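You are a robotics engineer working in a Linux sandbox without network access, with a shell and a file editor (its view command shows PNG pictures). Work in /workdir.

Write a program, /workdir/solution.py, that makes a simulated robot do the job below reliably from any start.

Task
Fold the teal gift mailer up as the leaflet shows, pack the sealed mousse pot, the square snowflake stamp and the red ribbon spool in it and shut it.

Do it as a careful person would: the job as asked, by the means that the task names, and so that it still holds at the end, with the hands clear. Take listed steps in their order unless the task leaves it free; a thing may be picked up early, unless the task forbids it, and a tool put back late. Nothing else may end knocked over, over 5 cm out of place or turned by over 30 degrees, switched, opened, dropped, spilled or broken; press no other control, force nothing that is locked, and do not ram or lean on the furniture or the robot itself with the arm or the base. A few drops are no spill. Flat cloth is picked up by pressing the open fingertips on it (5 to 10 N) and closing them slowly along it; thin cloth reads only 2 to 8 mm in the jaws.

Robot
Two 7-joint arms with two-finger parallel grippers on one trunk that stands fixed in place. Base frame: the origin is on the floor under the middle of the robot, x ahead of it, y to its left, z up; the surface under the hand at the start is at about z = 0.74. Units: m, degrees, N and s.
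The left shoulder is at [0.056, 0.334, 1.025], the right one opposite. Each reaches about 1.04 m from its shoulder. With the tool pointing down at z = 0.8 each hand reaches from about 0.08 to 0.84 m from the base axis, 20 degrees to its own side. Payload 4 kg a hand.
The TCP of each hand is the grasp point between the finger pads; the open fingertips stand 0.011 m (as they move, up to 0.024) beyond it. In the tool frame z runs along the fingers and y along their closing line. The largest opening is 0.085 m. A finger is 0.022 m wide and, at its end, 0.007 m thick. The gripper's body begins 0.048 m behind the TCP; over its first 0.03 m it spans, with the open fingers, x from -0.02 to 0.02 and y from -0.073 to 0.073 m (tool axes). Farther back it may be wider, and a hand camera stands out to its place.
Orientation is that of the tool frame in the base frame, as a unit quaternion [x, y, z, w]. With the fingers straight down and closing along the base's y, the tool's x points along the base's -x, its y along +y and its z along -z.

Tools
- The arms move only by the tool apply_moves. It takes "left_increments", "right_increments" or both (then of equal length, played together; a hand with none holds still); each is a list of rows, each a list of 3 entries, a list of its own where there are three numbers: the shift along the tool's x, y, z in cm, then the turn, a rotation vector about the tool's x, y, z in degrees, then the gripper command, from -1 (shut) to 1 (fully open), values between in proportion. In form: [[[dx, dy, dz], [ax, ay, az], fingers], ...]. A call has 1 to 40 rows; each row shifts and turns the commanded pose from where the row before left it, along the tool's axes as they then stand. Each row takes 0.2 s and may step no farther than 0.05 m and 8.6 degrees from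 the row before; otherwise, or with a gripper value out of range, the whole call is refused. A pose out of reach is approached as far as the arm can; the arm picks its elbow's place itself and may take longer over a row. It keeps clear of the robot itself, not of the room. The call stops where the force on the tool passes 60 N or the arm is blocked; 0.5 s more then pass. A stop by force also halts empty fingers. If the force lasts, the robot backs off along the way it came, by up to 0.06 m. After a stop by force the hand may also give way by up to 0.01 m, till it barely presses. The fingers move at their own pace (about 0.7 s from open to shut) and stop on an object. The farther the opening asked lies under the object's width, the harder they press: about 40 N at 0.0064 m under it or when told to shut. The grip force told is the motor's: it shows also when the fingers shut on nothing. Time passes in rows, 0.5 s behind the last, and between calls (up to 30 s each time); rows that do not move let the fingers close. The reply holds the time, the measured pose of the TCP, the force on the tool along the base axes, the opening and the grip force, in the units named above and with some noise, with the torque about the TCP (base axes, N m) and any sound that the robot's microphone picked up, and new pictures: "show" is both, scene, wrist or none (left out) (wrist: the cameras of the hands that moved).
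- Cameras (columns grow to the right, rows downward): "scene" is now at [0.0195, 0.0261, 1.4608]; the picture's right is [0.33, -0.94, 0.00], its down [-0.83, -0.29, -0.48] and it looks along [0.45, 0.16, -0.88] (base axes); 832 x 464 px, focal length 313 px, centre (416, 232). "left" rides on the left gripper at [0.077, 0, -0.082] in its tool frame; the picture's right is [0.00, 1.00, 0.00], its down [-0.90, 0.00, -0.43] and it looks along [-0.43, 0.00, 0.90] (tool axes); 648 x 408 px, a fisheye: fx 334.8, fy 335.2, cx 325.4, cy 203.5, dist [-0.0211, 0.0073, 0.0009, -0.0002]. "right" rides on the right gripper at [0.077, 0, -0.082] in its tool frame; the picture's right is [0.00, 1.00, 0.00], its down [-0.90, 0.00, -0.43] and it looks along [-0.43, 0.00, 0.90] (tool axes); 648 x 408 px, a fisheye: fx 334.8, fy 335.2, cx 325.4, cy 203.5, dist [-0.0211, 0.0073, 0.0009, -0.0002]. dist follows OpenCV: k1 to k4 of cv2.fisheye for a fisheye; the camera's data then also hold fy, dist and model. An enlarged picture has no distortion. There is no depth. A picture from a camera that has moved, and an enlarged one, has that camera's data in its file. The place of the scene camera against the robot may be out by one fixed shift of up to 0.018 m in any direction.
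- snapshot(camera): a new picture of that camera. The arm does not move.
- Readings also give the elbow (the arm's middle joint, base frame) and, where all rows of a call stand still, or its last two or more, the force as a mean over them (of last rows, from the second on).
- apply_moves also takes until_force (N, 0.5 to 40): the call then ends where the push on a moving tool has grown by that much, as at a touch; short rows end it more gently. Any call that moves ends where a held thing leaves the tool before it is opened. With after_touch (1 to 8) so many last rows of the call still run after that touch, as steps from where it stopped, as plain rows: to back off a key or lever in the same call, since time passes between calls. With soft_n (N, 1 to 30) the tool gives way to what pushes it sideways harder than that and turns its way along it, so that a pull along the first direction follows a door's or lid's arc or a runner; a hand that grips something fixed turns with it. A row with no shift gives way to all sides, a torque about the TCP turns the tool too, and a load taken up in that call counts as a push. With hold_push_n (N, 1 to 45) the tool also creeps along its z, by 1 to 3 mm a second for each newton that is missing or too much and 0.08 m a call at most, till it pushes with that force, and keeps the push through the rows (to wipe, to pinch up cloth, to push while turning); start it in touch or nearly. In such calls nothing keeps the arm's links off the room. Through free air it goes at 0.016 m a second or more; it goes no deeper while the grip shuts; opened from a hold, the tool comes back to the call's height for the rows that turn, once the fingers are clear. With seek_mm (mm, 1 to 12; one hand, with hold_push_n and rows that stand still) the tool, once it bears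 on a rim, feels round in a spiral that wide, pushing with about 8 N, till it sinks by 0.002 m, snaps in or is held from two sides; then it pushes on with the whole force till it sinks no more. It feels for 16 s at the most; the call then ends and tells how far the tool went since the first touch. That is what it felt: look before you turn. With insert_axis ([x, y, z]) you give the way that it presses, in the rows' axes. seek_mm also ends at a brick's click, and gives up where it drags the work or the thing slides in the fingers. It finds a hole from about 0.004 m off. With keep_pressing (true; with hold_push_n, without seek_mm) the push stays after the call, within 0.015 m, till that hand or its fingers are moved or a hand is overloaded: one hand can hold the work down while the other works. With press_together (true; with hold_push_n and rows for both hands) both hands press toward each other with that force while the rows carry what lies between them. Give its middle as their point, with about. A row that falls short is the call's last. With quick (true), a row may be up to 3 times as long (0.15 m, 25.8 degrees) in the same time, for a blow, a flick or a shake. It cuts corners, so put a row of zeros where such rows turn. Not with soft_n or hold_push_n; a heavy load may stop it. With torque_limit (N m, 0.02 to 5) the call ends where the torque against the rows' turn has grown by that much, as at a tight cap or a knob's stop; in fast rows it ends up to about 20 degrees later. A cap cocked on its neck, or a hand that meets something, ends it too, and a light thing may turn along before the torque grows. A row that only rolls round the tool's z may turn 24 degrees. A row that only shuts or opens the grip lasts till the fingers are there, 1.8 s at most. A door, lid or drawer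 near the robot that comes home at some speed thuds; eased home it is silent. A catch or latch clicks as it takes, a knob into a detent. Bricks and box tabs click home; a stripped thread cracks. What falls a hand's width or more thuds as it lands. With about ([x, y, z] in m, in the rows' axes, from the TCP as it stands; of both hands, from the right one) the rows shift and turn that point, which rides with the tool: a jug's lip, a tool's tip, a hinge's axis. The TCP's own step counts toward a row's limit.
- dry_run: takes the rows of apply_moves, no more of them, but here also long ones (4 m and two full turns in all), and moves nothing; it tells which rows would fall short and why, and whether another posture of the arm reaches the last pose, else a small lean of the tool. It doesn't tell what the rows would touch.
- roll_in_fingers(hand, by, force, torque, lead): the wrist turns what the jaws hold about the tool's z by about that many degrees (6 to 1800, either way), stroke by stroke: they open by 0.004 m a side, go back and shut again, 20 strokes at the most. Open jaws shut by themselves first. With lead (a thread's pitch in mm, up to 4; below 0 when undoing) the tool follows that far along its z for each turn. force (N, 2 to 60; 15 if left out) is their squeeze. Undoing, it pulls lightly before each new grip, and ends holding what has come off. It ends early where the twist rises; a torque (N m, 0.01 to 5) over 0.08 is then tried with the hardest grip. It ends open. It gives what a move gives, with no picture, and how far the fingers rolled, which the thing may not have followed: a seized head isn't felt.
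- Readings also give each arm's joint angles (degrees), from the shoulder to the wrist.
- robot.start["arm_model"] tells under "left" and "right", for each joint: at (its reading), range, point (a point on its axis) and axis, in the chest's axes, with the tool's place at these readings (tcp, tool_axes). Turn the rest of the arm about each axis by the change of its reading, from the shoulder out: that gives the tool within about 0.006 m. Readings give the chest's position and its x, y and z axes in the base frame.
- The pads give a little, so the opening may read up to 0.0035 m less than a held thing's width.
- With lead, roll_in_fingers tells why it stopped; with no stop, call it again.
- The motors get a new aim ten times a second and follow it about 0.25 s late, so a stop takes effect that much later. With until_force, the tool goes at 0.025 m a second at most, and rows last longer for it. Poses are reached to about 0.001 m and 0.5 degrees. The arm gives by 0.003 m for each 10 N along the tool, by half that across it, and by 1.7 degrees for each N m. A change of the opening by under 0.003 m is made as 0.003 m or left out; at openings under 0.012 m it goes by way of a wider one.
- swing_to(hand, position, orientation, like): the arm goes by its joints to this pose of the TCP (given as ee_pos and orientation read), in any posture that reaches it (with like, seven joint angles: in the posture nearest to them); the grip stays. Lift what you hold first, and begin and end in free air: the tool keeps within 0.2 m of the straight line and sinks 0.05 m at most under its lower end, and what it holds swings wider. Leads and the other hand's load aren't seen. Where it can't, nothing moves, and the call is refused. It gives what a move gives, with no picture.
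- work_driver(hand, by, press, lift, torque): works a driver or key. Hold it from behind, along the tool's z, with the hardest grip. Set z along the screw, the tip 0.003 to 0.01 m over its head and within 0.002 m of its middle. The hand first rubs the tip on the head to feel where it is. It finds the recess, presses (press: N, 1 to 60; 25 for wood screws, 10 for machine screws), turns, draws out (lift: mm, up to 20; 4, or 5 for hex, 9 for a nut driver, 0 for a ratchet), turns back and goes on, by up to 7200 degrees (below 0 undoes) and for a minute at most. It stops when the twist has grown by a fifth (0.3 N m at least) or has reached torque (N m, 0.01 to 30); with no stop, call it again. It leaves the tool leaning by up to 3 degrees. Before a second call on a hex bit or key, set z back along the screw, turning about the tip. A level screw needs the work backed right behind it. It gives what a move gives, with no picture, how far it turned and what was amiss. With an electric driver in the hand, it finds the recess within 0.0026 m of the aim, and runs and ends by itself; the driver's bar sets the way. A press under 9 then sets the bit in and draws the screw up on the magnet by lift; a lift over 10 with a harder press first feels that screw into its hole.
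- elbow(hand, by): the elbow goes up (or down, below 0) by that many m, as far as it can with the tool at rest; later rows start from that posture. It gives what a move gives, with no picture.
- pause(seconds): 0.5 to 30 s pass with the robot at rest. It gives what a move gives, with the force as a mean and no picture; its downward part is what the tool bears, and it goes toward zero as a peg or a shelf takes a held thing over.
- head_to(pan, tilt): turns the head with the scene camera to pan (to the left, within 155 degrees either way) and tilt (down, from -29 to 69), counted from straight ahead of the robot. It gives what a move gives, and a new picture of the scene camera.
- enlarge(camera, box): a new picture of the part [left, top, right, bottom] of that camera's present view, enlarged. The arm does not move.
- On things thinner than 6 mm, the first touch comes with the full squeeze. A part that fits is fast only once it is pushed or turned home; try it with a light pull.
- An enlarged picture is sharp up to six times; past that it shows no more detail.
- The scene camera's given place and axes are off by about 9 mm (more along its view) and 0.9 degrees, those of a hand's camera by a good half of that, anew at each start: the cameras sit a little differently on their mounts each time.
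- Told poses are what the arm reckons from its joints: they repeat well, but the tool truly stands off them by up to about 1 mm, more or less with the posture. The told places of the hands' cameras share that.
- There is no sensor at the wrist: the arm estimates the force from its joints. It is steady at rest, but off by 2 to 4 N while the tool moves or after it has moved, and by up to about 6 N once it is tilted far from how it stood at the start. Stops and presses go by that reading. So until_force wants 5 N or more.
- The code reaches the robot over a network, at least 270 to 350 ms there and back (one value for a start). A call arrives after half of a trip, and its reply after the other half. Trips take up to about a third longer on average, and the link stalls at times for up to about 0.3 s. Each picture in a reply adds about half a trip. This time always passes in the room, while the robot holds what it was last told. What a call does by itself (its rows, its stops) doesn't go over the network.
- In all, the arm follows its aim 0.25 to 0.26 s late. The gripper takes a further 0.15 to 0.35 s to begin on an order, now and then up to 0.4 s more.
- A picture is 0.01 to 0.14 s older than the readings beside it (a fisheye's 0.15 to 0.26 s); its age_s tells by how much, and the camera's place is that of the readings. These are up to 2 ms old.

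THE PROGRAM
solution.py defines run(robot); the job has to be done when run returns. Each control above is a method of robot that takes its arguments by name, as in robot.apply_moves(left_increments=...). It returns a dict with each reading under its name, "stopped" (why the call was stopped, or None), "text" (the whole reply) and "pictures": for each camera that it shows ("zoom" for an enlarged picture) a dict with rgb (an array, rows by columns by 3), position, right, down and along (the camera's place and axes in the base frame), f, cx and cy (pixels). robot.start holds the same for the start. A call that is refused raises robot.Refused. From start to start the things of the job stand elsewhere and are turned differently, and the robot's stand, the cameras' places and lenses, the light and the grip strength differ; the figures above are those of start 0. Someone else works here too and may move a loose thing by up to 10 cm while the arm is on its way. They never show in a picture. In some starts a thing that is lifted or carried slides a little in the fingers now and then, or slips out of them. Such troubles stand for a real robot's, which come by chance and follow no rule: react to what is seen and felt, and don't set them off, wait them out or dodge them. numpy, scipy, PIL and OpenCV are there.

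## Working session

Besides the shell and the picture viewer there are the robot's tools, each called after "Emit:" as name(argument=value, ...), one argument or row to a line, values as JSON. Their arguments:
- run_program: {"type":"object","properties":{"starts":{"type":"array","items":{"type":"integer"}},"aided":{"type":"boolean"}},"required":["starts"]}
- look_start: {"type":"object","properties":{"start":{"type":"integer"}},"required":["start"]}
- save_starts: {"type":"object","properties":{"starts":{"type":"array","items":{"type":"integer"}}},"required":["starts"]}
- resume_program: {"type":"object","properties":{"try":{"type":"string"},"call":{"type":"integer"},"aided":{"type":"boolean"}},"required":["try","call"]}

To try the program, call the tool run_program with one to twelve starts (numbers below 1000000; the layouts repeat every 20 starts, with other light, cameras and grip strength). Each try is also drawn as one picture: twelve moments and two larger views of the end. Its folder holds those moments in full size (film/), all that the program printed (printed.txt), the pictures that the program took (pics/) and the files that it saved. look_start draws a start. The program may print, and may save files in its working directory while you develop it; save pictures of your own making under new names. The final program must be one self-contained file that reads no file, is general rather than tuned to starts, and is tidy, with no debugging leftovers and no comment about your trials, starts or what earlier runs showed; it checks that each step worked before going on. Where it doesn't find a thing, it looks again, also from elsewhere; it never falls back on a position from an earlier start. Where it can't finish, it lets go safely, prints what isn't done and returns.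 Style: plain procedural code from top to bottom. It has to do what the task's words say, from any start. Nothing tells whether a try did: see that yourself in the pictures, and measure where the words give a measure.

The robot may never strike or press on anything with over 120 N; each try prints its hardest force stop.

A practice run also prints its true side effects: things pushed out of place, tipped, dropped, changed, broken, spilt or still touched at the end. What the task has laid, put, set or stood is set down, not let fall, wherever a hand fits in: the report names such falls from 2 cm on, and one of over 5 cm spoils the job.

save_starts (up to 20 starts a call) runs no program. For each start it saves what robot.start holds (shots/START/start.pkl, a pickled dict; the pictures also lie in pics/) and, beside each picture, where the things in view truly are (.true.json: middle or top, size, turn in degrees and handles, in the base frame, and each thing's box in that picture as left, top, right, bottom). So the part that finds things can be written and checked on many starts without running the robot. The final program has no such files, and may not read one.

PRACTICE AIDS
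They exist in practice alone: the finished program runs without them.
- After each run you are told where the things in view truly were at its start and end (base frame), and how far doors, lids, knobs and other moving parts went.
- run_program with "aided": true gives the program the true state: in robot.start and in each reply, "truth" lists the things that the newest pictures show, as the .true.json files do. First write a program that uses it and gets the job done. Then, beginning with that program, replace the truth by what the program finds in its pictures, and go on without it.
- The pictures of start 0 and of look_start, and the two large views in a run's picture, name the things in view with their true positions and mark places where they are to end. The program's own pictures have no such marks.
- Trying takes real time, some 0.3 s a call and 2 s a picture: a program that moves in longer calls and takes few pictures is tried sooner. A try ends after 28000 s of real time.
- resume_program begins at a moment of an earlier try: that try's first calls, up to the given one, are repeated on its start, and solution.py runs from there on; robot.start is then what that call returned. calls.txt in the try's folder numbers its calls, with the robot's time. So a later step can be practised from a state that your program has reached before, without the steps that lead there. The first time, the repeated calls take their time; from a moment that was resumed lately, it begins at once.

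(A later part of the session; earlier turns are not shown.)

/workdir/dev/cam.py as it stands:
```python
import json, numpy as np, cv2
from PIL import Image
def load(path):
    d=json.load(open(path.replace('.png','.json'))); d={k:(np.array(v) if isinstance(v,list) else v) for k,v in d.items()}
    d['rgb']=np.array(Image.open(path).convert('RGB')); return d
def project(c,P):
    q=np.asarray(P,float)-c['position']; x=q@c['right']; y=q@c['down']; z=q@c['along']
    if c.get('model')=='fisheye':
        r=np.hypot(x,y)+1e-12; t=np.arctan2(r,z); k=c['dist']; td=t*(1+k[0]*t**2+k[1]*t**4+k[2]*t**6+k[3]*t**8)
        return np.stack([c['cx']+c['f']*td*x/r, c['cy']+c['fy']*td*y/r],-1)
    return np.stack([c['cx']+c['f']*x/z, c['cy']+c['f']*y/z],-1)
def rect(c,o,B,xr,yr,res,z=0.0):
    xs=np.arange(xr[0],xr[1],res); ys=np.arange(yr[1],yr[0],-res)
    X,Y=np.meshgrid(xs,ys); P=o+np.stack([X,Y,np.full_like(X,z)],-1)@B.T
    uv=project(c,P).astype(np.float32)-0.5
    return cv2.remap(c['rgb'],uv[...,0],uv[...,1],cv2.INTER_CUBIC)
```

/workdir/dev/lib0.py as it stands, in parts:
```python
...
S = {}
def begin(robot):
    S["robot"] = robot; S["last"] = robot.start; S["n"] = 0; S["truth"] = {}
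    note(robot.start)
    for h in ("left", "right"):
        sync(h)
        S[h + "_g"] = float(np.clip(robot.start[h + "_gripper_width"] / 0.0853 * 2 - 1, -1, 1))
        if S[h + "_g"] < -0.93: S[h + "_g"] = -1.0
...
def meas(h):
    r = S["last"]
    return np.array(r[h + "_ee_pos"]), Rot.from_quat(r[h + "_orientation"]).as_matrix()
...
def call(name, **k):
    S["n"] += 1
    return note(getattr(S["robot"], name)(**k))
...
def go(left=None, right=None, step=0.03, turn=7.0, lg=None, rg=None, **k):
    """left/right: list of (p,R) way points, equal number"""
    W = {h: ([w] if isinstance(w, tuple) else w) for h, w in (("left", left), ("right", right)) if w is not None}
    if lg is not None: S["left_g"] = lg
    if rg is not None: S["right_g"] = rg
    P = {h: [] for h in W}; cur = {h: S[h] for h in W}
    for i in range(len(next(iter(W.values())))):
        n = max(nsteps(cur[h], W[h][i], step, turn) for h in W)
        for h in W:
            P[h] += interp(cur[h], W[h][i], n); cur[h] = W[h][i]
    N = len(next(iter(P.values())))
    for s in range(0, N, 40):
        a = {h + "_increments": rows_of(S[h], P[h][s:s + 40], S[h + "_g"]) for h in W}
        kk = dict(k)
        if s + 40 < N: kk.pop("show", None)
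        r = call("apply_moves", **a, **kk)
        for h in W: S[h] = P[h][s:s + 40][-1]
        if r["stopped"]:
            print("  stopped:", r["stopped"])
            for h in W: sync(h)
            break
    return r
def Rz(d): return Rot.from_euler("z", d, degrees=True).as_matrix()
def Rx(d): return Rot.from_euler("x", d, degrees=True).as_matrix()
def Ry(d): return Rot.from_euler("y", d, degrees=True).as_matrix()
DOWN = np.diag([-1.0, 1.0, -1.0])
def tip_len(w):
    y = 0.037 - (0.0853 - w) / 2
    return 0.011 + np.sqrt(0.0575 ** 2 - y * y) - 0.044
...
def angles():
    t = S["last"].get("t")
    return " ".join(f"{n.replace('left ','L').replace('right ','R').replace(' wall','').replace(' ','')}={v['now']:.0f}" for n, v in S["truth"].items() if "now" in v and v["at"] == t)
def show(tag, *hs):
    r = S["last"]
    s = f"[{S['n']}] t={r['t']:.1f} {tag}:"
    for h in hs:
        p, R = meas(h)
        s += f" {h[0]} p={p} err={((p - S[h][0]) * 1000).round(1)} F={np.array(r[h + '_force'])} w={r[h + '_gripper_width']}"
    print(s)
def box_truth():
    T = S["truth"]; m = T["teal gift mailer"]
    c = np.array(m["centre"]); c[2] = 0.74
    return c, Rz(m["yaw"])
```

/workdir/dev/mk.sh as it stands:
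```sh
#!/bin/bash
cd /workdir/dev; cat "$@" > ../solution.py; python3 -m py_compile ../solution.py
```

View /workdir/runs/004_start7/pics/020_zoom.png

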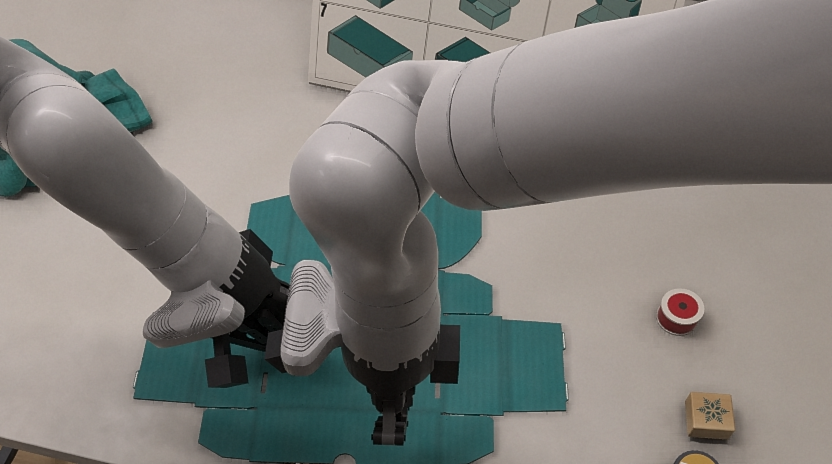

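```bash
cd /workdir/dev; cat > kin.py <<'EOF'
import numpy as np, pickle
from scipy.spatial.transform import Rotation as Rot
from scipy.optimize import least_squares
MODEL = pickle.load(open('/workdir/shots/0/start.pkl','rb'))['arm_model']
CHEST = np.array([0,0,1.0248])
def rotm(a,t):
    K=np.array([[0,-a[2],a[1]],[a[2],0,-a[0]],[-a[1],a[0],0]]); return np.eye(3)+np.sin(t)*K+(1-np.cos(t))*K@K
def fk(h,q,full=False):
    m=MODEL[h]; R=np.eye(3); t=CHEST.copy(); pts=[]; axs=[]
    for i in range(7):
        a=np.array(m['axis'][i]); a=a/np.linalg.norm(a); p=np.array(m['point'][i])
        pts.append(R@p+t); axs.append(R@a)
        Ri=rotm(a,np.radians(q[i]-m['at'][i])); t=t+R@(p-Ri@p); R=R@Ri
    P=R@np.array(m['tcp'])+t; T=R@np.array(m['tool_axes']).T
    return (P,T,np.array(pts),np.array(axs)) if full else (P,T)
LO=np.array([-175,-126,-175,2,-175,-117,-175.]); HI=np.array([175,126,175,145,175,117,175.])
def ik(h,p,R,q0,iters=60):
    q=np.array(q0,float)
    for it in range(iters):
        P,T,pts,axs=fk(h,q,True)
        e=np.r_[p-P,0.3*Rot.from_matrix(R@T.T).as_rotvec()]
        J=np.r_[np.cross(axs,P-pts).T,0.3*axs.T]
        dq=J.T@np.linalg.solve(J@J.T+1e-4*np.eye(6),e)
        q=np.clip(q+np.degrees(dq)*min(1,0.4/(np.abs(dq).max()+1e-9)),LO,HI)
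        if np.linalg.norm(e)<1e-4: break
    return q,np.linalg.norm(e)
def margin(q): return np.min(np.minimum(q-LO,HI-q))
def best(h,p,R,n=40,seed=0):
    rng=np.random.default_rng(seed); out=[]
    for i in range(n):
        q0=np.array([rng.uniform(-90,60),rng.uniform(10,90),rng.uniform(-120,60),rng.uniform(40,110),rng.uniform(-90,90),rng.uniform(20,100),rng.uniform(-170,170)])
        q,e=ik(h,p,R,q0)
        if e<1e-3:
            el=fk(h,q,True)[2][3]; out.append((margin(q),q,el))
    return out
if __name__=='__main__':
    np.set_printoptions(precision=3,suppress=True)
    print(fk('left',[-25.0, 114.9, -156.1, 112.9, 83.9, 117.2, 175.5],True)[::2])
    print(fk('right',[-12.5, 65.8, -95.5, 95.3, 65.3, 92.7, 175.1]))
    for h in ('left','right'): print(fk(h,np.zeros(7),True))
EOF
python3 kin.py
cat > e3.py <<'EOF'
def run(robot):
    begin(robot)
    def tip(p, R, w=0): return (np.array(p) - R[:, 2] * tip_len(w), R)
    # look at the right gripper with the scene camera from both sides
    pr = np.array([0.30, -0.08, 1.15])
    go(left=(np.array([0.45, 0.40, 1.0]), DOWN), right=(pr, Ry(-45) @ DOWN), rg=-1); show("a", "right")
    r = call("head_to", pan=-15, tilt=45)
    def zoom(sz):
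        pic = r["pictures"]["scene"]; q = meas("right")[0] - pic["position"]
        u = pic["cx"] + pic["f"] * (q @ pic["right"]) / (q @ pic["along"]); v = pic["cy"] + pic["f"] * (q @ pic["down"]) / (q @ pic["along"])
        call("enlarge", camera="scene", box=[int(u - sz * 1.8), int(v - sz), int(u + sz * 1.8), int(v + sz)])
    zoom(40); zoom(110)
    go(right=(pr, Ry(-45) @ DOWN), rg=1); go(right=(pr, Ry(-45) @ DOWN), rg=1); zoom(110)
    go(right=(pr, Ry(-45) @ Rz(-90) @ DOWN), rg=-1); show("b", "right"); zoom(40); zoom(110)
    for name, rot in [("0", np.eye(3))] + [(f"y{a}", Rx(a)) for a in (10, 20, 30, 45, 60)] + [(f"x{a}", Ry(-a)) for a in (10, 20, 30, 45)]:
        R = rot @ DOWN
        go(right=tip([0.50, -0.30, 0.765], R))
        go(right=tip([0.50, -0.30, 0.735], R), until_force=6, step=0.002)
        p = S["right"][0]; out = []
        for d in (0.001, 0.002):
            go(right=(p - [0, 0, d], R)); r = call("pause", seconds=0.5)
            m = meas("right"); out.append((round(1000 * ((m[0] + m[1][:, 2] * tip_len(0))[2] - 0.74), 2), r["right_force"][2]))
        print("TILT", name, out)
        go(right=tip([0.50, -0.30, 0.78], R))
EOF
sed -i 's/print("  stopped:", r\["stopped"\])/print("  stopped:", r["stopped"][:70]) if "as was asked" not in r["stopped"] else None/' lib0.py
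./mk.sh lib0.py e3.py
```

```text
(array([0.461, 0.2  , 0.914]), array([[0.06 , 0.33 , 0.896],
       [0.058, 0.335, 1.025],
       [0.228, 0.421, 0.936],
       [0.399, 0.508, 0.85 ],
       [0.431, 0.443, 1.046],
       [0.448, 0.407, 1.144],
       [0.455, 0.295, 1.02 ]]))
(array([ 0.456, -0.111,  0.915]), array([[-0.179, -0.984, -0.001],
       [-0.984,  0.179,  0.002],
       [-0.002,  0.001, -1.   ]]))
(array([0.06 , 0.329, 2.069]), array([[-1., -0.,  0.],
       [ 0., -1.,  0.],
       [ 0.,  0.,  1.]]), array([[0.06 , 0.33 , 0.896],
       [0.06 , 0.335, 1.025],
       [0.06 , 0.342, 1.235],
       [0.06 , 0.335, 1.446],
       [0.06 , 0.329, 1.654],
       [0.06 , 0.329, 1.76 ],
       [0.06 , 0.329, 1.927]]), array([[ 0.,  0., -1.],
       [ 0.,  1.,  0.],
       [ 0.,  0.,  1.],
       [-0.,  1., -0.],
       [ 0.,  0.,  1.],
       [ 0.,  1.,  0.],
       [ 0.,  0.,  1.]]))
(array([ 0.06 , -0.329,  2.069]), array([[-1., -0., -0.],
       [ 0., -1.,  0.],
       [-0.,  0.,  1.]]), array([[ 0.06 , -0.33 ,  0.896],
       [ 0.06 , -0.335,  1.025],
       [ 0.06 , -0.342,  1.235],
       [ 0.06 , -0.335,  1.446],
       [ 0.06 , -0.329,  1.654],
       [ 0.06 , -0.329,  1.76 ],
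       [ 0.06 , -0.329,  1.927]]), array([[ 0.,  0.,  1.],
       [-0.,  1.,  0.],
       [-0., -0., -1.],
       [-0.,  1., -0.],
       [-0., -0., -1.],
       [-0.,  1.,  0.],
       [ 0., -0., -1.]]))
```

Emit:
run_program(
  starts=[7],
)

```text
start 7: the program ran to its end; ended at 131 s after 80 calls; force stops 0; side effects: none; picture: runs/005_start7/film.png
truly, at the start (base frame, m): teal gift mailer middle [0.424, 0.186, 0.741], turned -78.0 degrees; sealed mousse pot middle [0.374, -0.161, 0.752], turned -96.0 degrees; teal gift mailer inside top [0.428, 0.187, 0.743], turned -78.0 degrees; square snowflake stamp middle [0.442, -0.169, 0.752], turned -80.0 degrees; red ribbon spool middle [0.557, -0.13, 0.751], turned -77.0 degrees; teal gift mailer left lid wing middle [0.569, 0.323, 0.741], turned to 0.0 degrees (shut 90.0, open 0.0); teal gift mailer left back ear middle [0.482, 0.316, 0.741], turned to 0.0 degrees (shut 90.0, open 0.0); teal gift mailer lid middle [0.59, 0.222, 0.741], turned to -0.0 degrees (shut 90.0, open 0.0); teal gift mailer back wall middle [0.508, 0.204, 0.741], turned to -0.0 degrees (shut 90.0, open 0.0); teal gift mailer left outer wall middle [0.398, 0.306, 0.741], turned to -0.0 degrees (shut 90.0, open 0.0); teal gift mailer tuck flap middle [0.668, 0.239, 0.741], turned to -0.0 degrees (shut 90.0, open 0.0); teal gift mailer left wall top middle [0.391, 0.337, 0.741], turned to 0.0 degrees (shut 90.0, open 0.0); teal gift mailer left inner wall middle [0.385, 0.368, 0.741], turned to 0.0 degrees (shut 90.0, open 0.0); teal gift mailer right lid wing middle [0.612, 0.121, 0.741], turned to 0.0 degrees (shut 90.0, open 0.0); teal gift mailer right back ear middle [0.531, 0.092, 0.741], turned to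 0.0 degrees (shut 90.0, open 0.0); teal gift mailer left front ear middle [0.318, 0.28, 0.741], turned to -0.0 degrees (shut 90.0, open 0.0)
truly, at the end (base frame, m): teal gift mailer middle [0.424, 0.186, 0.741], turned -78.0 degrees; sealed mousse pot middle [0.374, -0.161, 0.752], turned -96.0 degrees; teal gift mailer inside top [0.428, 0.187, 0.743], turned -78.0 degrees; square snowflake stamp middle [0.442, -0.169, 0.752], turned -80.0 degrees; red ribbon spool middle [0.557, -0.13, 0.751], turned -77.0 degrees; teal gift mailer left inner wall middle [0.385, 0.368, 0.741], turned to 0.0 degrees (shut 90.0, open 0.0); teal gift mailer left wall top middle [0.391, 0.337, 0.741], turned to 0.0 degrees (shut 90.0, open 0.0); teal gift mailer left back ear middle [0.482, 0.316, 0.741], turned to 0.0 degrees (shut 90.0, open 0.0); teal gift mailer left outer wall middle [0.398, 0.306, 0.741], turned to -0.0 degrees (shut 90.0, open 0.0); teal gift mailer left lid wing middle [0.569, 0.323, 0.741], turned to 0.0 degrees (shut 90.0, open 0.0); teal gift mailer right inner wall middle [0.464, 0.004, 0.741], turned to 0.0 degrees (shut 90.0, open 0.0); teal gift mailer left front ear middle [0.318, 0.28, 0.741], turned to -0.0 degrees (shut 90.0, open 0.0); teal gift mailer back wall middle [0.508, 0.204, 0.741], turned to -0.0 degrees (shut 90.0, open 0.0); teal gift mailer lid middle [0.59, 0.222, 0.741], turned to -0.0 degrees (shut 90.0, open 0.0); teal gift mailer right wall top middle [0.457, 0.035, 0.741], turned to 0.0 degrees (shut 90.0, open 0.0); teal gift mailer front wall middle [0.341, 0.168, 0.741], turned to 0.0 degrees (shut 90.0, open 0.0)
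truly, parts that move: teal gift mailer left lid wing turns from 90 (shut) to 0 (open) degrees: 0 at the start, 0 to 0 on the way, 0 at the end; teal gift mailer left back ear turns from 90 (shut) to 0 (open) degrees: 0 at the start, 0 to 0 on the way, 0 at the end; teal gift mailer lid turns from 90 (shut) to 0 (open) degrees: -0 at the start, -0 to -0 on the way, -0 at the end; teal gift mailer back wall turns from 90 (shut) to 0 (open) degrees: -0 at the start, -0 to -0 on the way, -0 at the end; teal gift mailer left outer wall turns from 90 (shut) to 0 (open) degrees: -0 at the start, -0 to -0 on the way, -0 at the end; teal gift mailer tuck flap turns from 90 (shut) to 0 (open) degrees: -0 at the start, -0 to -0 on the way, -0 at the end; teal gift mailer left wall top turns from 90 (shut) to 0 (open) degrees: 0 at the start, 0 to 0 on the way, 0 at the end; teal gift mailer left inner wall turns from 90 (shut) to 0 (open) degrees: 0 at the start, 0 to 0 on the way, 0 at the end
[1] t=2.5 a: r p=[ 0.3    -0.0807  1.1498] err=[ 0.  -0.7 -0.2] F=[ 0.8 -0.4 -0.6] w=0.0
[8] t=11.8 b: r p=[ 0.3005 -0.0808  1.1507] err=[ 0.5 -0.8  0.7] F=[0.8 0.  1. ] w=0.0
TILT 0 [(np.float64(-0.32), 4.7), (np.float64(-0.32), 7.0)]
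TILT y10 [(np.float64(0.36), 4.3), (np.float64(0.36), 6.7)]
TILT y20 [(np.float64(1.04), 4.2), (np.float64(1.04), 6.5)]
  stopped: stopped in row 2 (right hand): the arm was blocked (upper arm on somet
  stopped: stopped in row 4 (right hand): the arm was blocked (upper arm on somet
  stopped: stopped in row 2 (right hand): the arm was blocked (upper arm on somet
  stopped: stopped in row 2 (right hand): the arm was blocked (upper arm on somet
TILT y30 [(np.float64(44.11), 0.5), (np.float64(43.92), 2.0)]
  stopped: stopped in row 2 (right hand): the arm was blocked (upper arm on somet
  stopped: stopped in row 2 (right hand): the arm was blocked (upper arm on somet
  stopped: stopped in row 4 (right hand): the arm was blocked (upper arm on somet
  stopped: stopped in row 2 (right hand): the arm was blocked (upper arm on somet
  stopped: stopped in row 2 (right hand): the arm was blocked (upper arm on somet
TILT y45 [(np.float64(50.81), 0.0), (np.float64(55.54), 0.7)]
  stopped: stopped in row 2 (right hand): the arm was blocked (upper arm on somet
  stopped: stopped in row 2 (right hand): the arm was blocked (upper arm on somet
  stopped: stopped in row 4 (right hand): the arm was blocked (upper arm on somet
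  stopped: stopped in row 2 (right hand): the arm was blocked (upper arm on somet
  stopped: stopped in row 2 (right hand): the arm was blocked (upper arm on somet
TILT y60 [(np.float64(60.73), 1.5), (np.float64(61.7), 1.7)]
  stopped: stopped in row 2 (right hand): the arm was blocked (upper arm on somet
TILT x10 [(np.float64(1.66), 2.3), (np.float64(1.66), 4.6)]
TILT x20 [(np.float64(3.56), 3.4), (np.float64(3.53), 6.2)]
TILT x30 [(np.float64(5.16), 4.3), (np.float64(5.16), 6.6)]
TILT x45 [(np.float64(6.04), 3.9), (np.float64(6.08), 6.5)]
```

```bash
cd /workdir/runs/005_start7; ls pics/*zoom.png; python3 -c "
from PIL import Image; import glob
ims=[Image.open(f) for f in sorted(glob.glob('pics/*zoom.png'))]+[Image.open(sorted(glob.glob('film/*'))[6]).resize((832,464))]
W=Image.new('RGB',(832*2,464*3))
for i,m in enumerate(ims): W.paste(m,((i%2)*832,(i//2)*464))
W.save('/tmp/g.png')"; grep -m2 blocked calls.txt printed.txt
```

```text
pics/003_zoom.png
pics/004_zoom.png
pics/007_zoom.png
pics/010_zoom.png
pics/011_zoom.png
printed.txt:  stopped: stopped in row 2 (right hand): the arm was blocked (upper arm on somet
printed.txt:  stopped: stopped in row 4 (right hand): the arm was blocked (upper arm on somet
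```

View /tmp/g.png

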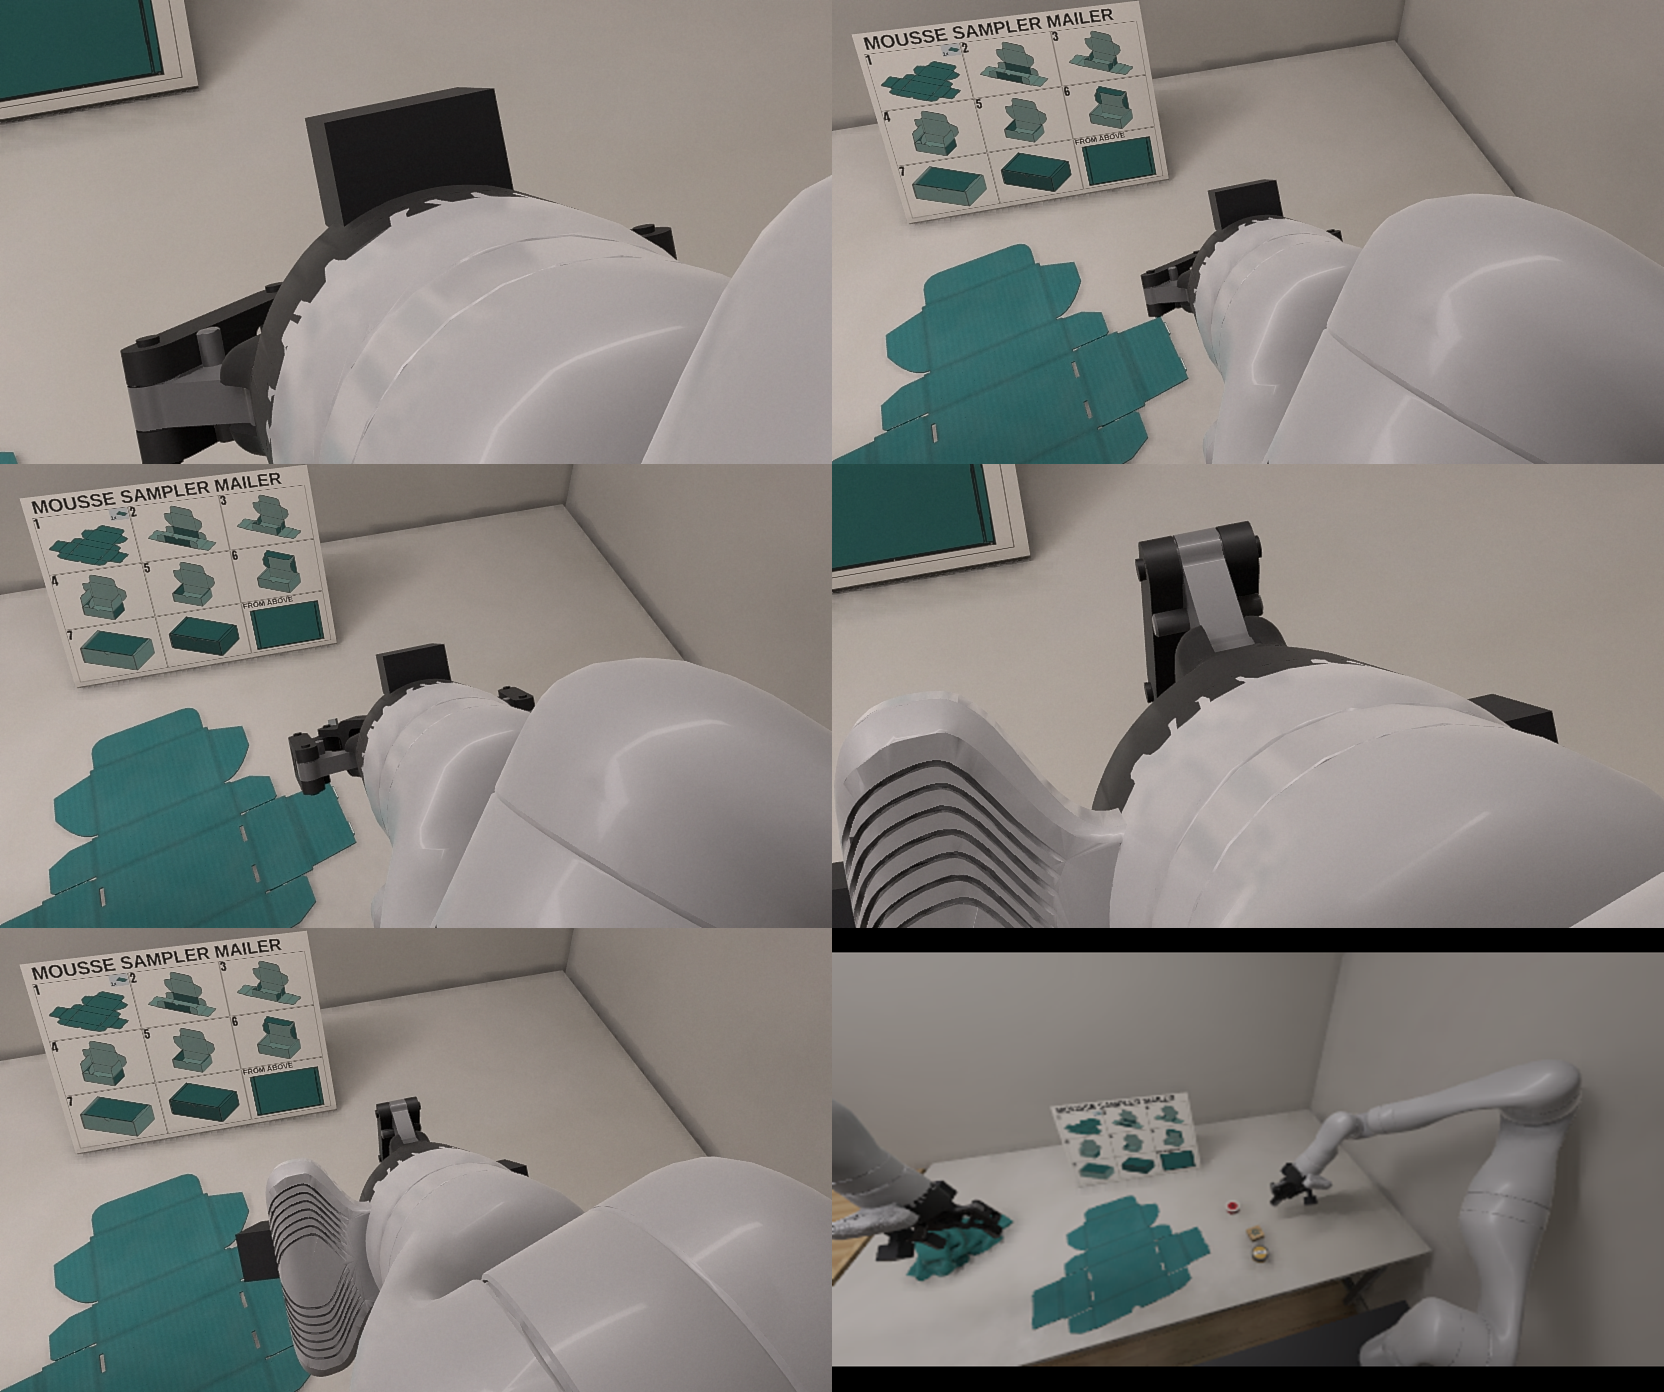

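```bash
cd /workdir/dev
python3 - <<'EOF'
from kin import *
np.set_printoptions(precision=0,suppress=True)
def frame(z,x):
    z=np.array(z,float);z/=np.linalg.norm(z);x=np.array(x,float);x-=z*(x@z);x/=np.linalg.norm(x);return np.c_[x,np.cross(z,x),z]
for x in ([0.6,0,-0.8],[-0.6,0,0.8],[0.8,0,0.6],[-.8,0,-.6]):
    R=frame([0,-1,0],x)
    s=sorted(best('left',np.array([0.35,0.0,1.02]),R),key=lambda t:-t[0])[:2]
    print(x,[(round(m),q,(e*100)) for m,q,e in s])
EOF
cat > e4.py <<'EOF'
def frame(z,x):
    z=np.array(z,float);z/=np.linalg.norm(z);x=np.array(x,float);x-=z*(x@z);x/=np.linalg.norm(x);return np.c_[x,np.cross(z,x),z]
def run(robot):
    begin(robot)
    pr = np.array([0.35, 0.0, 1.02])
    go(right=(np.array([0.45, -0.30, 1.0]), DOWN))
    def zoom(sz, off):
        pic = r["pictures"]["scene"]; q = meas("left")[0] + [0, off, 0] - pic["position"]
        u = pic["cx"] + pic["f"] * (q @ pic["right"]) / (q @ pic["along"]); v = pic["cy"] + pic["f"] * (q @ pic["down"]) / (q @ pic["along"])
        call("enlarge", camera="scene", box=[int(u - sz * 1.8), int(v - sz), int(u + sz * 1.8), int(v + sz)])
        print("POSE", S["last"]["left_ee_pos"], S["last"]["left_orientation"], S["last"]["left_gripper_width"])
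    R = frame([0, -1, 0], [0.6, 0, -0.8])
    go(left=(pr, R), lg=-1); show("a", "left")
    r = call("head_to", pan=0, tilt=53)
    zoom(55, 0.06)
    go(left=(pr, R), lg=1); go(left=(pr, R), lg=1); zoom(55, 0.06)
    R = frame([0, -1, 0], [-0.8, 0, -0.6])
    go(left=(pr, R), lg=-1); show("b", "left"); zoom(70, 0.09)
EOF
./mk.sh lib0.py e4.py
```

```text
[0.6, 0, -0.8] [(10, array([-43.,  93., -89., 135., 151.,   2., 159.]), array([ 36.,  62., 101.])), (10, array([-43.,  92., -87., 135.,  20.,  -2., -70.]), array([ 36.,  62., 102.]))]
[-0.6, 0, 0.8] [(10, array([-43.,  96., -91., 135., 115.,   6.,  16.]), array([36., 62., 99.])), (10, array([-43.,  91., -86., 135.,  50.,  -3.,  80.]), array([ 36.,  62., 103.]))]
[0.8, 0, 0.6] [(10, array([-43.,  87., -83., 135.,  75.,  -7., -35.]), array([ 36.,  62., 105.])), (10, array([-43.,  89., -85., 135.,  65.,  -5., -26.]), array([ 36.,  62., 104.]))]
[-0.8, 0, -0.6] [(10, array([-42.,  86., -82., 135.,  78.,  -9., 141.]), array([ 36.,  62., 106.])), (10, array([-43.,  89., -85., 135.,  65.,  -5., 155.]), array([ 36.,  62., 104.]))]
```

Emit:
run_program(
  starts=[7],
)

```text
start 7: the program ran to its end; ended at 17 s after 9 calls; force stops 0; side effects: none; picture: runs/006_start7/film.png
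truly, at the start (base frame, m): teal gift mailer middle [0.424, 0.186, 0.741], turned -78.0 degrees; sealed mousse pot middle [0.374, -0.161, 0.752], turned -96.0 degrees; teal gift mailer inside top [0.428, 0.187, 0.743], turned -78.0 degrees; square snowflake stamp middle [0.442, -0.169, 0.752], turned -80.0 degrees; red ribbon spool middle [0.557, -0.13, 0.751], turned -77.0 degrees; teal gift mailer left lid wing middle [0.569, 0.323, 0.741], turned to 0.0 degrees (shut 90.0, open 0.0); teal gift mailer left back ear middle [0.482, 0.316, 0.741], turned to 0.0 degrees (shut 90.0, open 0.0); teal gift mailer lid middle [0.59, 0.222, 0.741], turned to -0.0 degrees (shut 90.0, open 0.0); teal gift mailer back wall middle [0.508, 0.204, 0.741], turned to -0.0 degrees (shut 90.0, open 0.0); teal gift mailer left outer wall middle [0.398, 0.306, 0.741], turned to -0.0 degrees (shut 90.0, open 0.0); teal gift mailer tuck flap middle [0.668, 0.239, 0.741], turned to -0.0 degrees (shut 90.0, open 0.0); teal gift mailer left wall top middle [0.391, 0.337, 0.741], turned to 0.0 degrees (shut 90.0, open 0.0); teal gift mailer left inner wall middle [0.385, 0.368, 0.741], turned to 0.0 degrees (shut 90.0, open 0.0); teal gift mailer right lid wing middle [0.612, 0.121, 0.741], turned to 0.0 degrees (shut 90.0, open 0.0); teal gift mailer right back ear middle [0.531, 0.092, 0.741], turned to 0.0 degrees (shut 90.0, open 0.0); teal gift mailer left front ear middle [0.318, 0.28, 0.741], turned to -0.0 degrees (shut 90.0, open 0.0)
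truly, at the end (base frame, m): teal gift mailer middle [0.424, 0.186, 0.741], turned -78.0 degrees; sealed mousse pot middle [0.374, -0.161, 0.752], turned -96.0 degrees; teal gift mailer inside top [0.428, 0.187, 0.743], turned -78.0 degrees; square snowflake stamp middle [0.442, -0.169, 0.752], turned -80.0 degrees; red ribbon spool middle [0.557, -0.13, 0.751], turned -77.0 degrees; teal gift mailer right front ear middle [0.366, 0.056, 0.741], turned to -0.0 degrees (shut 90.0, open 0.0); teal gift mailer right wall top middle [0.457, 0.035, 0.741], turned to 0.0 degrees (shut 90.0, open 0.0); teal gift mailer right inner wall middle [0.464, 0.004, 0.741], turned to 0.0 degrees (shut 90.0, open 0.0); teal gift mailer right outer wall middle [0.45, 0.066, 0.741], turned to -0.0 degrees (shut 90.0, open 0.0); teal gift mailer front wall middle [0.341, 0.168, 0.741], turned to 0.0 degrees (shut 90.0, open 0.0); teal gift mailer right back ear middle [0.531, 0.092, 0.741], turned to 0.0 degrees (shut 90.0, open 0.0); teal gift mailer back wall middle [0.508, 0.204, 0.741], turned to -0.0 degrees (shut 90.0, open 0.0); teal gift mailer left front ear middle [0.318, 0.28, 0.741], turned to -0.0 degrees (shut 90.0, open 0.0); teal gift mailer right lid wing middle [0.612, 0.121, 0.741], turned to 0.0 degrees (shut 90.0, open 0.0); teal gift mailer left outer wall middle [0.398, 0.306, 0.741], turned to -0.0 degrees (shut 90.0, open 0.0); teal gift mailer lid middle [0.59, 0.222, 0.741], turned to -0.0 degrees (shut 90.0, open 0.0)
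truly, parts that move: teal gift mailer left lid wing turns from 90 (shut) to 0 (open) degrees: 0 at the start, 0 to 0 on the way, 0 at the end; teal gift mailer left back ear turns from 90 (shut) to 0 (open) degrees: 0 at the start, 0 to 0 on the way, 0 at the end; teal gift mailer lid turns from 90 (shut) to 0 (open) degrees: -0 at the start, -0 to -0 on the way, -0 at the end; teal gift mailer back wall turns from 90 (shut) to 0 (open) degrees: -0 at the start, -0 to -0 on the way, -0 at the end; teal gift mailer left outer wall turns from 90 (shut) to 0 (open) degrees: -0 at the start, -0 to -0 on the way, -0 at the end; teal gift mailer tuck flap turns from 90 (shut) to 0 (open) degrees: -0 at the start, -0 to -0 on the way, -0 at the end; teal gift mailer left wall top turns from 90 (shut) to 0 (open) degrees: 0 at the start, 0 to 0 on the way, 0 at the end; teal gift mailer left inner wall turns from 90 (shut) to 0 (open) degrees: 0 at the start, 0 to 0 on the way, 0 at the end
[2] t=7.6 a: l p=[0.3502 0.0001 1.0204] err=[0.2 0.1 0.4] F=[ 0.   1.5 -0.1] w=0.0
POSE [0.3504, 0.0002, 1.0205] [0.631, 0.318, -0.318, 0.632] 0.0
POSE [0.3502, -0.0004, 1.0205] [0.632, 0.317, -0.317, 0.632] 0.0852
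[8] t=16.3 b: l p=[0.3502 0.0001 1.0204] err=[0.2 0.1 0.4] F=[-0.1 -0.6 -1.3] w=0.0
POSE [0.3502, 0.0001, 1.0204] [0.221, 0.673, -0.67, 0.223] 0.0
```

```bash
cd /workdir/dev; python3 - <<'EOF'
from cam import *; import glob
from scipy.spatial.transform import Rotation as Rot
fs=sorted(glob.glob('../runs/006_start7/pics/*zoom.png'))
poses=[([0.3504, 0.0002, 1.0205],[0.631, 0.318, -0.318, 0.632]),([0.3502, -0.0004, 1.0205],[0.632, 0.317, -0.317, 0.632]),([0.3502, 0.0001, 1.0204],[0.221, 0.673, -0.67, 0.223])]
out=[]
for i,(f,(p,q)) in enumerate(zip(fs,poses)):
    R=Rot.from_quat(q).as_matrix()
    B=np.c_[R[:,1],-R[:,2],R[:,0]] if i<2 else np.c_[R[:,0],-R[:,2],R[:,1]]
    im=rect(load(f),np.array(p),B,(-.09,.10),(-.04,.22),0.0003).copy()
    im=np.clip((im/255.)**0.6*255,0,255).astype(np.uint8)
    for v in range(-80,101,20):
        x=int((v+90)/.3); cv2.line(im,(x,0),(x,im.shape[0]),(255,0,0) if v==0 else (90,90,255),1); cv2.putText(im,str(v),(x+2,12),0,.4,(255,255,0))
    for v in range(-40,221,20):
        y=int((220-v)/.3); cv2.line(im,(0,y),(im.shape[1],y),(255,0,0) if v==0 else (90,90,255),1); cv2.putText(im,str(-v),(2,y-2),0,.4,(255,255,0))
    out.append(im)
Image.fromarray(np.concatenate(out,1)).save('/tmp/g.png')
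EOF
```

```text
(no output)
```

View /tmp/g.png

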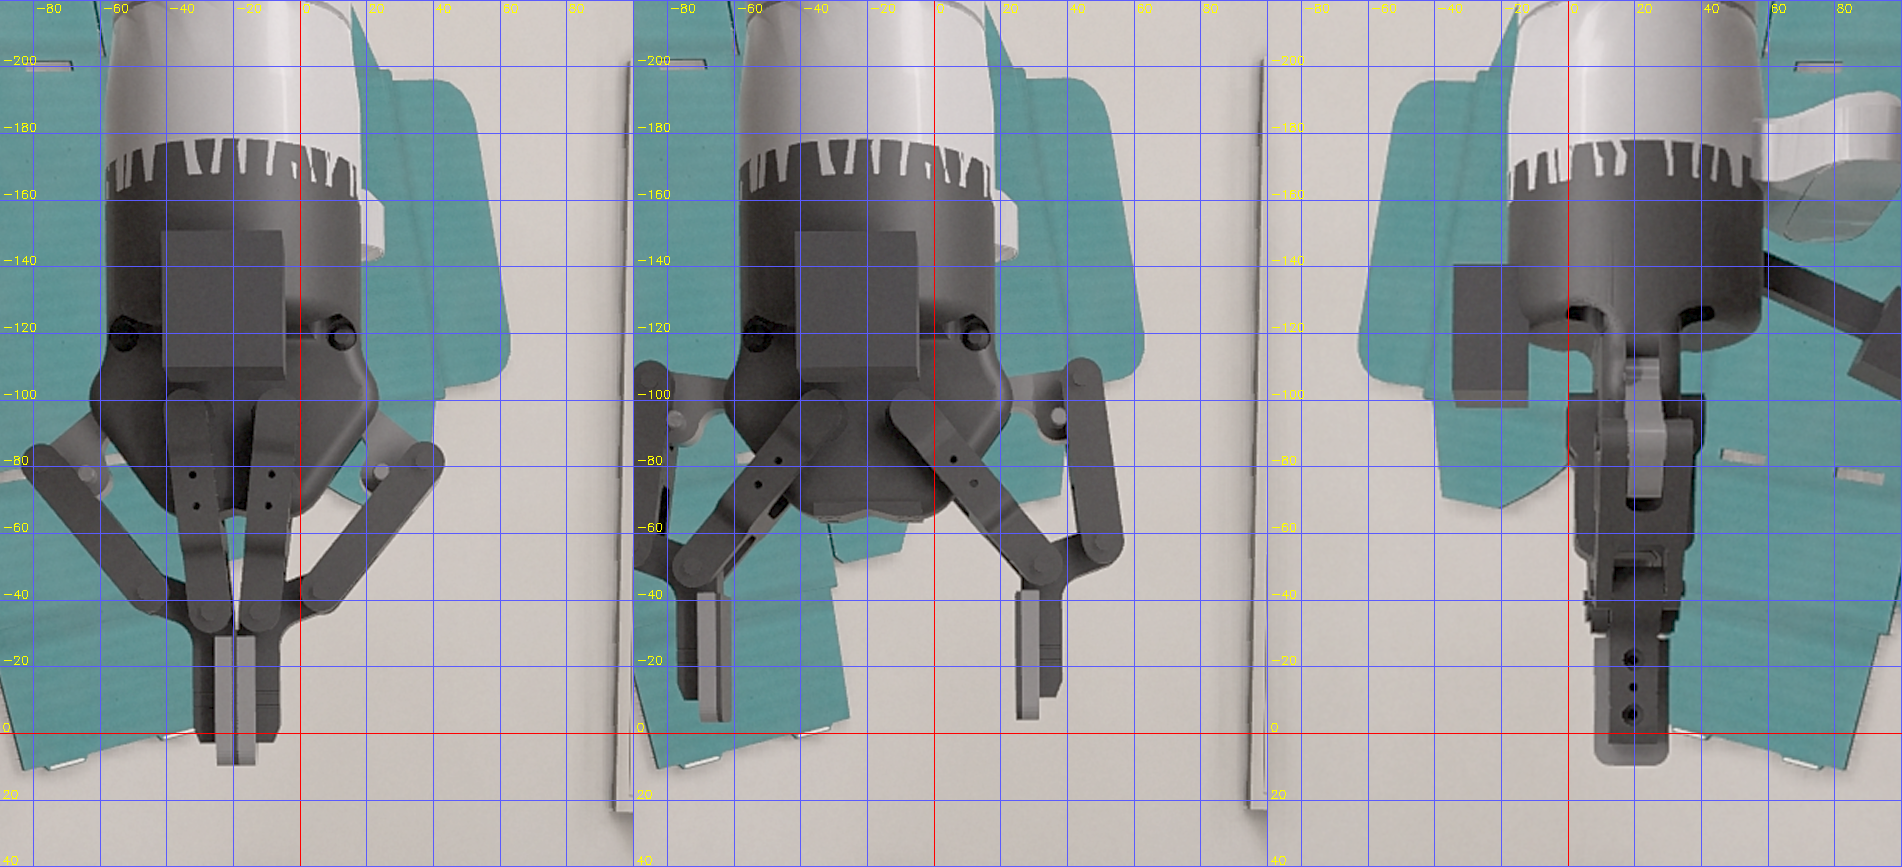

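```bash
cd /workdir/dev
cat > e2.py <<'EOF'
def run(robot):
    begin(robot)
    c, B = box_truth()
    def P(x, y, z): return c + B @ np.array([x, y, z]) / 1000
    def tip(p, R, w=0): return (p - R[:, 2] * tip_len(w), R)
    def where(h): m = meas(h); return B.T @ (m[0] + m[1][:, 2] * tip_len(0) - c) * 1000
    RL = B @ Ry(-25) @ Rz(90) @ DOWN     # leans to the left
    RR = B @ DOWN     # closing along box y
    go(left=tip(P(-40, 0, 60), RL), right=tip(P(50, -125, 60), RR), lg=-1, rg=-1)
    r = go(left=tip(P(-40, 0, 12), RL), right=tip(P(50, -128, 10), RR), show="scene")
    r = go(left=tip(P(-40, 0, -3), RL), step=0.002); show("hold", "left")
    r = go(right=tip(P(50, -128, 0.3), RR), step=0.002)
    for y in (-121, -120, -119, -118, -117, -116, -115):
        r = go(right=tip(P(50, y, 0.3), RR), step=0.002); print(y, where("right").round(1), (B.T @ r["right_force"]).round(1), (B.T @ r["left_force"]).round(1))
    rad = 115 - 4 - 56.5
    for a in (3, 6, 10, 20, 30, 45, 60):
        t = np.radians(a)
        r = go(right=tip(P(50, -56.5 - 4 - rad * np.cos(t), 0.3 + rad * np.sin(t)), RR), step=0.003); print(a, where("right").round(1), (B.T @ r["right_force"]).round(1), angles())
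    r = go(right=tip(P(50, -130, 70), RR)); print(angles())
    for i in range(3):
        call("pause", seconds=5); print(angles())
EOF
./mk.sh lib0.py e2.py
```

```text
(no output)
```

Emit:
run_program(
  starts=[7],
  aided=true,
)

```text
start 7: the program ran to its end; ended at 45 s after 22 calls; force stops 0; side effects: sampler is still touched; picture: runs/007_start7/film.png
truly, at the start (base frame, m): teal gift mailer middle [0.424, 0.186, 0.741], turned -78.0 degrees; sealed mousse pot middle [0.374, -0.161, 0.752], turned -96.0 degrees; teal gift mailer inside top [0.428, 0.187, 0.743], turned -78.0 degrees; square snowflake stamp middle [0.442, -0.169, 0.752], turned -80.0 degrees; red ribbon spool middle [0.557, -0.13, 0.751], turned -77.0 degrees; teal gift mailer left lid wing middle [0.569, 0.323, 0.741], turned to 0.0 degrees (shut 90.0, open 0.0); teal gift mailer left back ear middle [0.482, 0.316, 0.741], turned to 0.0 degrees (shut 90.0, open 0.0); teal gift mailer lid middle [0.59, 0.222, 0.741], turned to -0.0 degrees (shut 90.0, open 0.0); teal gift mailer back wall middle [0.508, 0.204, 0.741], turned to -0.0 degrees (shut 90.0, open 0.0); teal gift mailer left outer wall middle [0.398, 0.306, 0.741], turned to -0.0 degrees (shut 90.0, open 0.0); teal gift mailer tuck flap middle [0.668, 0.239, 0.741], turned to -0.0 degrees (shut 90.0, open 0.0); teal gift mailer left wall top middle [0.391, 0.337, 0.741], turned to 0.0 degrees (shut 90.0, open 0.0); teal gift mailer left inner wall middle [0.385, 0.368, 0.741], turned to 0.0 degrees (shut 90.0, open 0.0); teal gift mailer right lid wing middle [0.612, 0.121, 0.741], turned to 0.0 degrees (shut 90.0, open 0.0); teal gift mailer right back ear middle [0.531, 0.092, 0.741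], turned to 0.0 degrees (shut 90.0, open 0.0); teal gift mailer left front ear middle [0.318, 0.28, 0.741], turned to -0.0 degrees (shut 90.0, open 0.0)
truly, at the end (base frame, m): teal gift mailer middle [0.424, 0.186, 0.741], turned -78.0 degrees; sealed mousse pot middle [0.374, -0.161, 0.752], turned -96.0 degrees; teal gift mailer inside top [0.428, 0.187, 0.743], turned -78.0 degrees; square snowflake stamp middle [0.442, -0.169, 0.752], turned -80.0 degrees; red ribbon spool middle [0.557, -0.13, 0.751], turned -77.0 degrees; teal gift mailer left outer wall middle [0.398, 0.306, 0.741], turned to 0.0 degrees (shut 90.0, open 0.0); teal gift mailer back wall middle [0.508, 0.204, 0.741], turned to 0.0 degrees (shut 90.0, open 0.0); teal gift mailer front wall middle [0.341, 0.168, 0.741], turned to 0.0 degrees (shut 90.0, open 0.0); teal gift mailer left wall top middle [0.392, 0.337, 0.741], turned to -0.0 degrees (shut 90.0, open 0.0); teal gift mailer left back ear middle [0.482, 0.316, 0.741], turned to 0.0 degrees (shut 90.0, open 0.0); teal gift mailer left front ear middle [0.318, 0.28, 0.742], turned to 0.0 degrees (shut 90.0, open 0.0); teal gift mailer right front ear middle [0.366, 0.056, 0.742], turned to 0.0 degrees (shut 90.0, open 0.0); teal gift mailer left inner wall middle [0.385, 0.368, 0.741], turned to -0.0 degrees (shut 90.0, open 0.0); teal gift mailer right outer wall middle [0.45, 0.066, 0.741], turned to -0.0 degrees (shut 90.0, open 0.0); teal gift mailer lid middle [0.59, 0.222, 0.741], turned to -0.0 degrees (shut 90.0, open 0.0); teal gift mailer left lid wing middle [0.569, 0.323, 0.741], turned to 0.0 degrees (shut 90.0, open 0.0)
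truly, parts that move: teal gift mailer left lid wing turns from 90 (shut) to 0 (open) degrees: 0 at the start, 0 to 0 on the way, 0 at the end; teal gift mailer left back ear turns from 90 (shut) to 0 (open) degrees: 0 at the start, 0 to 0 on the way, 0 at the end; teal gift mailer lid turns from 90 (shut) to 0 (open) degrees: -0 at the start, -0 to -0 on the way, -0 at the end; teal gift mailer back wall turns from 90 (shut) to 0 (open) degrees: -0 at the start, -0 to -0 on the way, 0 at the end; teal gift mailer left outer wall turns from 90 (shut) to 0 (open) degrees: -0 at the start, -0 to -0 on the way, 0 at the end; teal gift mailer tuck flap turns from 90 (shut) to 0 (open) degrees: -0 at the start, -0 to -0 on the way, -0 at the end; teal gift mailer left wall top turns from 90 (shut) to 0 (open) degrees: 0 at the start, 0 to 0 on the way, -0 at the end; teal gift mailer left inner wall turns from 90 (shut) to 0 (open) degrees: 0 at the start, 0 to 0 on the way, -0 at the end
[3] t=7.3 hold: l p=[0.4142 0.2347 0.7649] err=[ 0.6 -0.4  5.9] F=[-2.7  2.3 16. ] w=0.0
-121 [  49.5 -120.7    1. ] [ 0.9 -1.9  1.5] [-2.9 -2.1 16. ]
-120 [  49.6 -120.3    1.5] [ 1.2 -2.6  2.8] [-3.  -1.9 16.1]
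-119 [  49.7 -119.8    1.8] [ 1.3 -3.   3.8] [-2.8 -1.8 15.9]
-118 [  49.3 -118.9    2.3] [ 1.6 -3.3  4.8] [-2.9 -1.9 16.1]
-117 [  49.2 -118.7    2.3] [ 1.5 -3.   4.5] [-2.8 -1.8 15.9]
-116 [  49.7 -116.7    2.6] [ 0.6 -3.2  4.7] [-3.  -1.9 15.7]
-115 [  49.8 -116.6    2.4] [ 0.8 -3.3  5.2] [-2.9 -1.9 15.8]
3 [  50.  -115.4    3.4] [ 0.7 -1.1  0.6] Lbackear=0 lid=-0 back=0 Louter=0 Lwalltop=-0 Linner=-0 Lfrontear=0 front=0 Rfrontear=0 Router=0 Rwalltop=-0
6 [  49.5 -114.4    6.7] [ 1.1 -0.   0.3] Lbackear=0 lid=-0 back=0 Louter=0 Lwalltop=-0 Linner=-0 Lfrontear=0 front=0 Rfrontear=0 Router=-0 Rwalltop=-0
10 [  49.4 -114.    10.7] [0.9 0.3 0.5] Lbackear=0 lid=-0 back=0 Louter=0 Lwalltop=-0 Linner=-0 Lfrontear=0 front=0 Rfrontear=0 Router=-0 Rwalltop=-0
20 [  49.7 -111.5   20. ] [0.6 1.2 0.2] Lbackear=0 lid=-0 back=0 Louter=0 Lwalltop=-0 Linner=-0 Lfrontear=0 front=0 Rfrontear=0 Router=-0 Rwalltop=-0
30 [  50.  -107.6   28.4] [2.  0.7 0.2] Lbackear=0 lid=-0 back=0 Louter=0 Lwalltop=-0 Linner=-0 Lfrontear=0 front=0 Rfrontear=0 Router=-0 Rwalltop=-0
45 [  49.9 -100.    40.3] [ 1.6  0.8 -0.5] Lbackear=0 lid=-0 back=0 Louter=0 Lwalltop=-0 Linner=-0 Lfrontear=0 front=0 Rfrontear=0 Router=-0 Rwalltop=-0
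60 [ 49.9 -87.8  48.4] [ 0.6  0.7 -0.2] Lbackear=0 back=0 Louter=0 Lwalltop=-0 Linner=-0 Lfrontear=0 front=0 Rfrontear=0 Router=-0 Rwalltop=-0 Rinner=0
Llidwing=0 Lbackear=0 lid=-0 back=0 Louter=0 Lwalltop=-0 Linner=-0 Lfrontear=0 front=0 Rfrontear=0 Router=-0
Llidwing=0 Lbackear=0 lid=-0 back=0 Louter=0 Lwalltop=-0 Linner=-0 Lfrontear=0 front=0 Rfrontear=0 Router=-0
Llidwing=0 Lbackear=0 lid=-0 back=0 Louter=0 Lwalltop=-0 Linner=-0 Lfrontear=0 front=0 Rfrontear=0 Router=-0
Llidwing=0 Lbackear=0 lid=-0 back=0 Louter=0 Lwalltop=-0 Linner=-0 Lfrontear=0 front=0 Rfrontear=0 Router=-0
```

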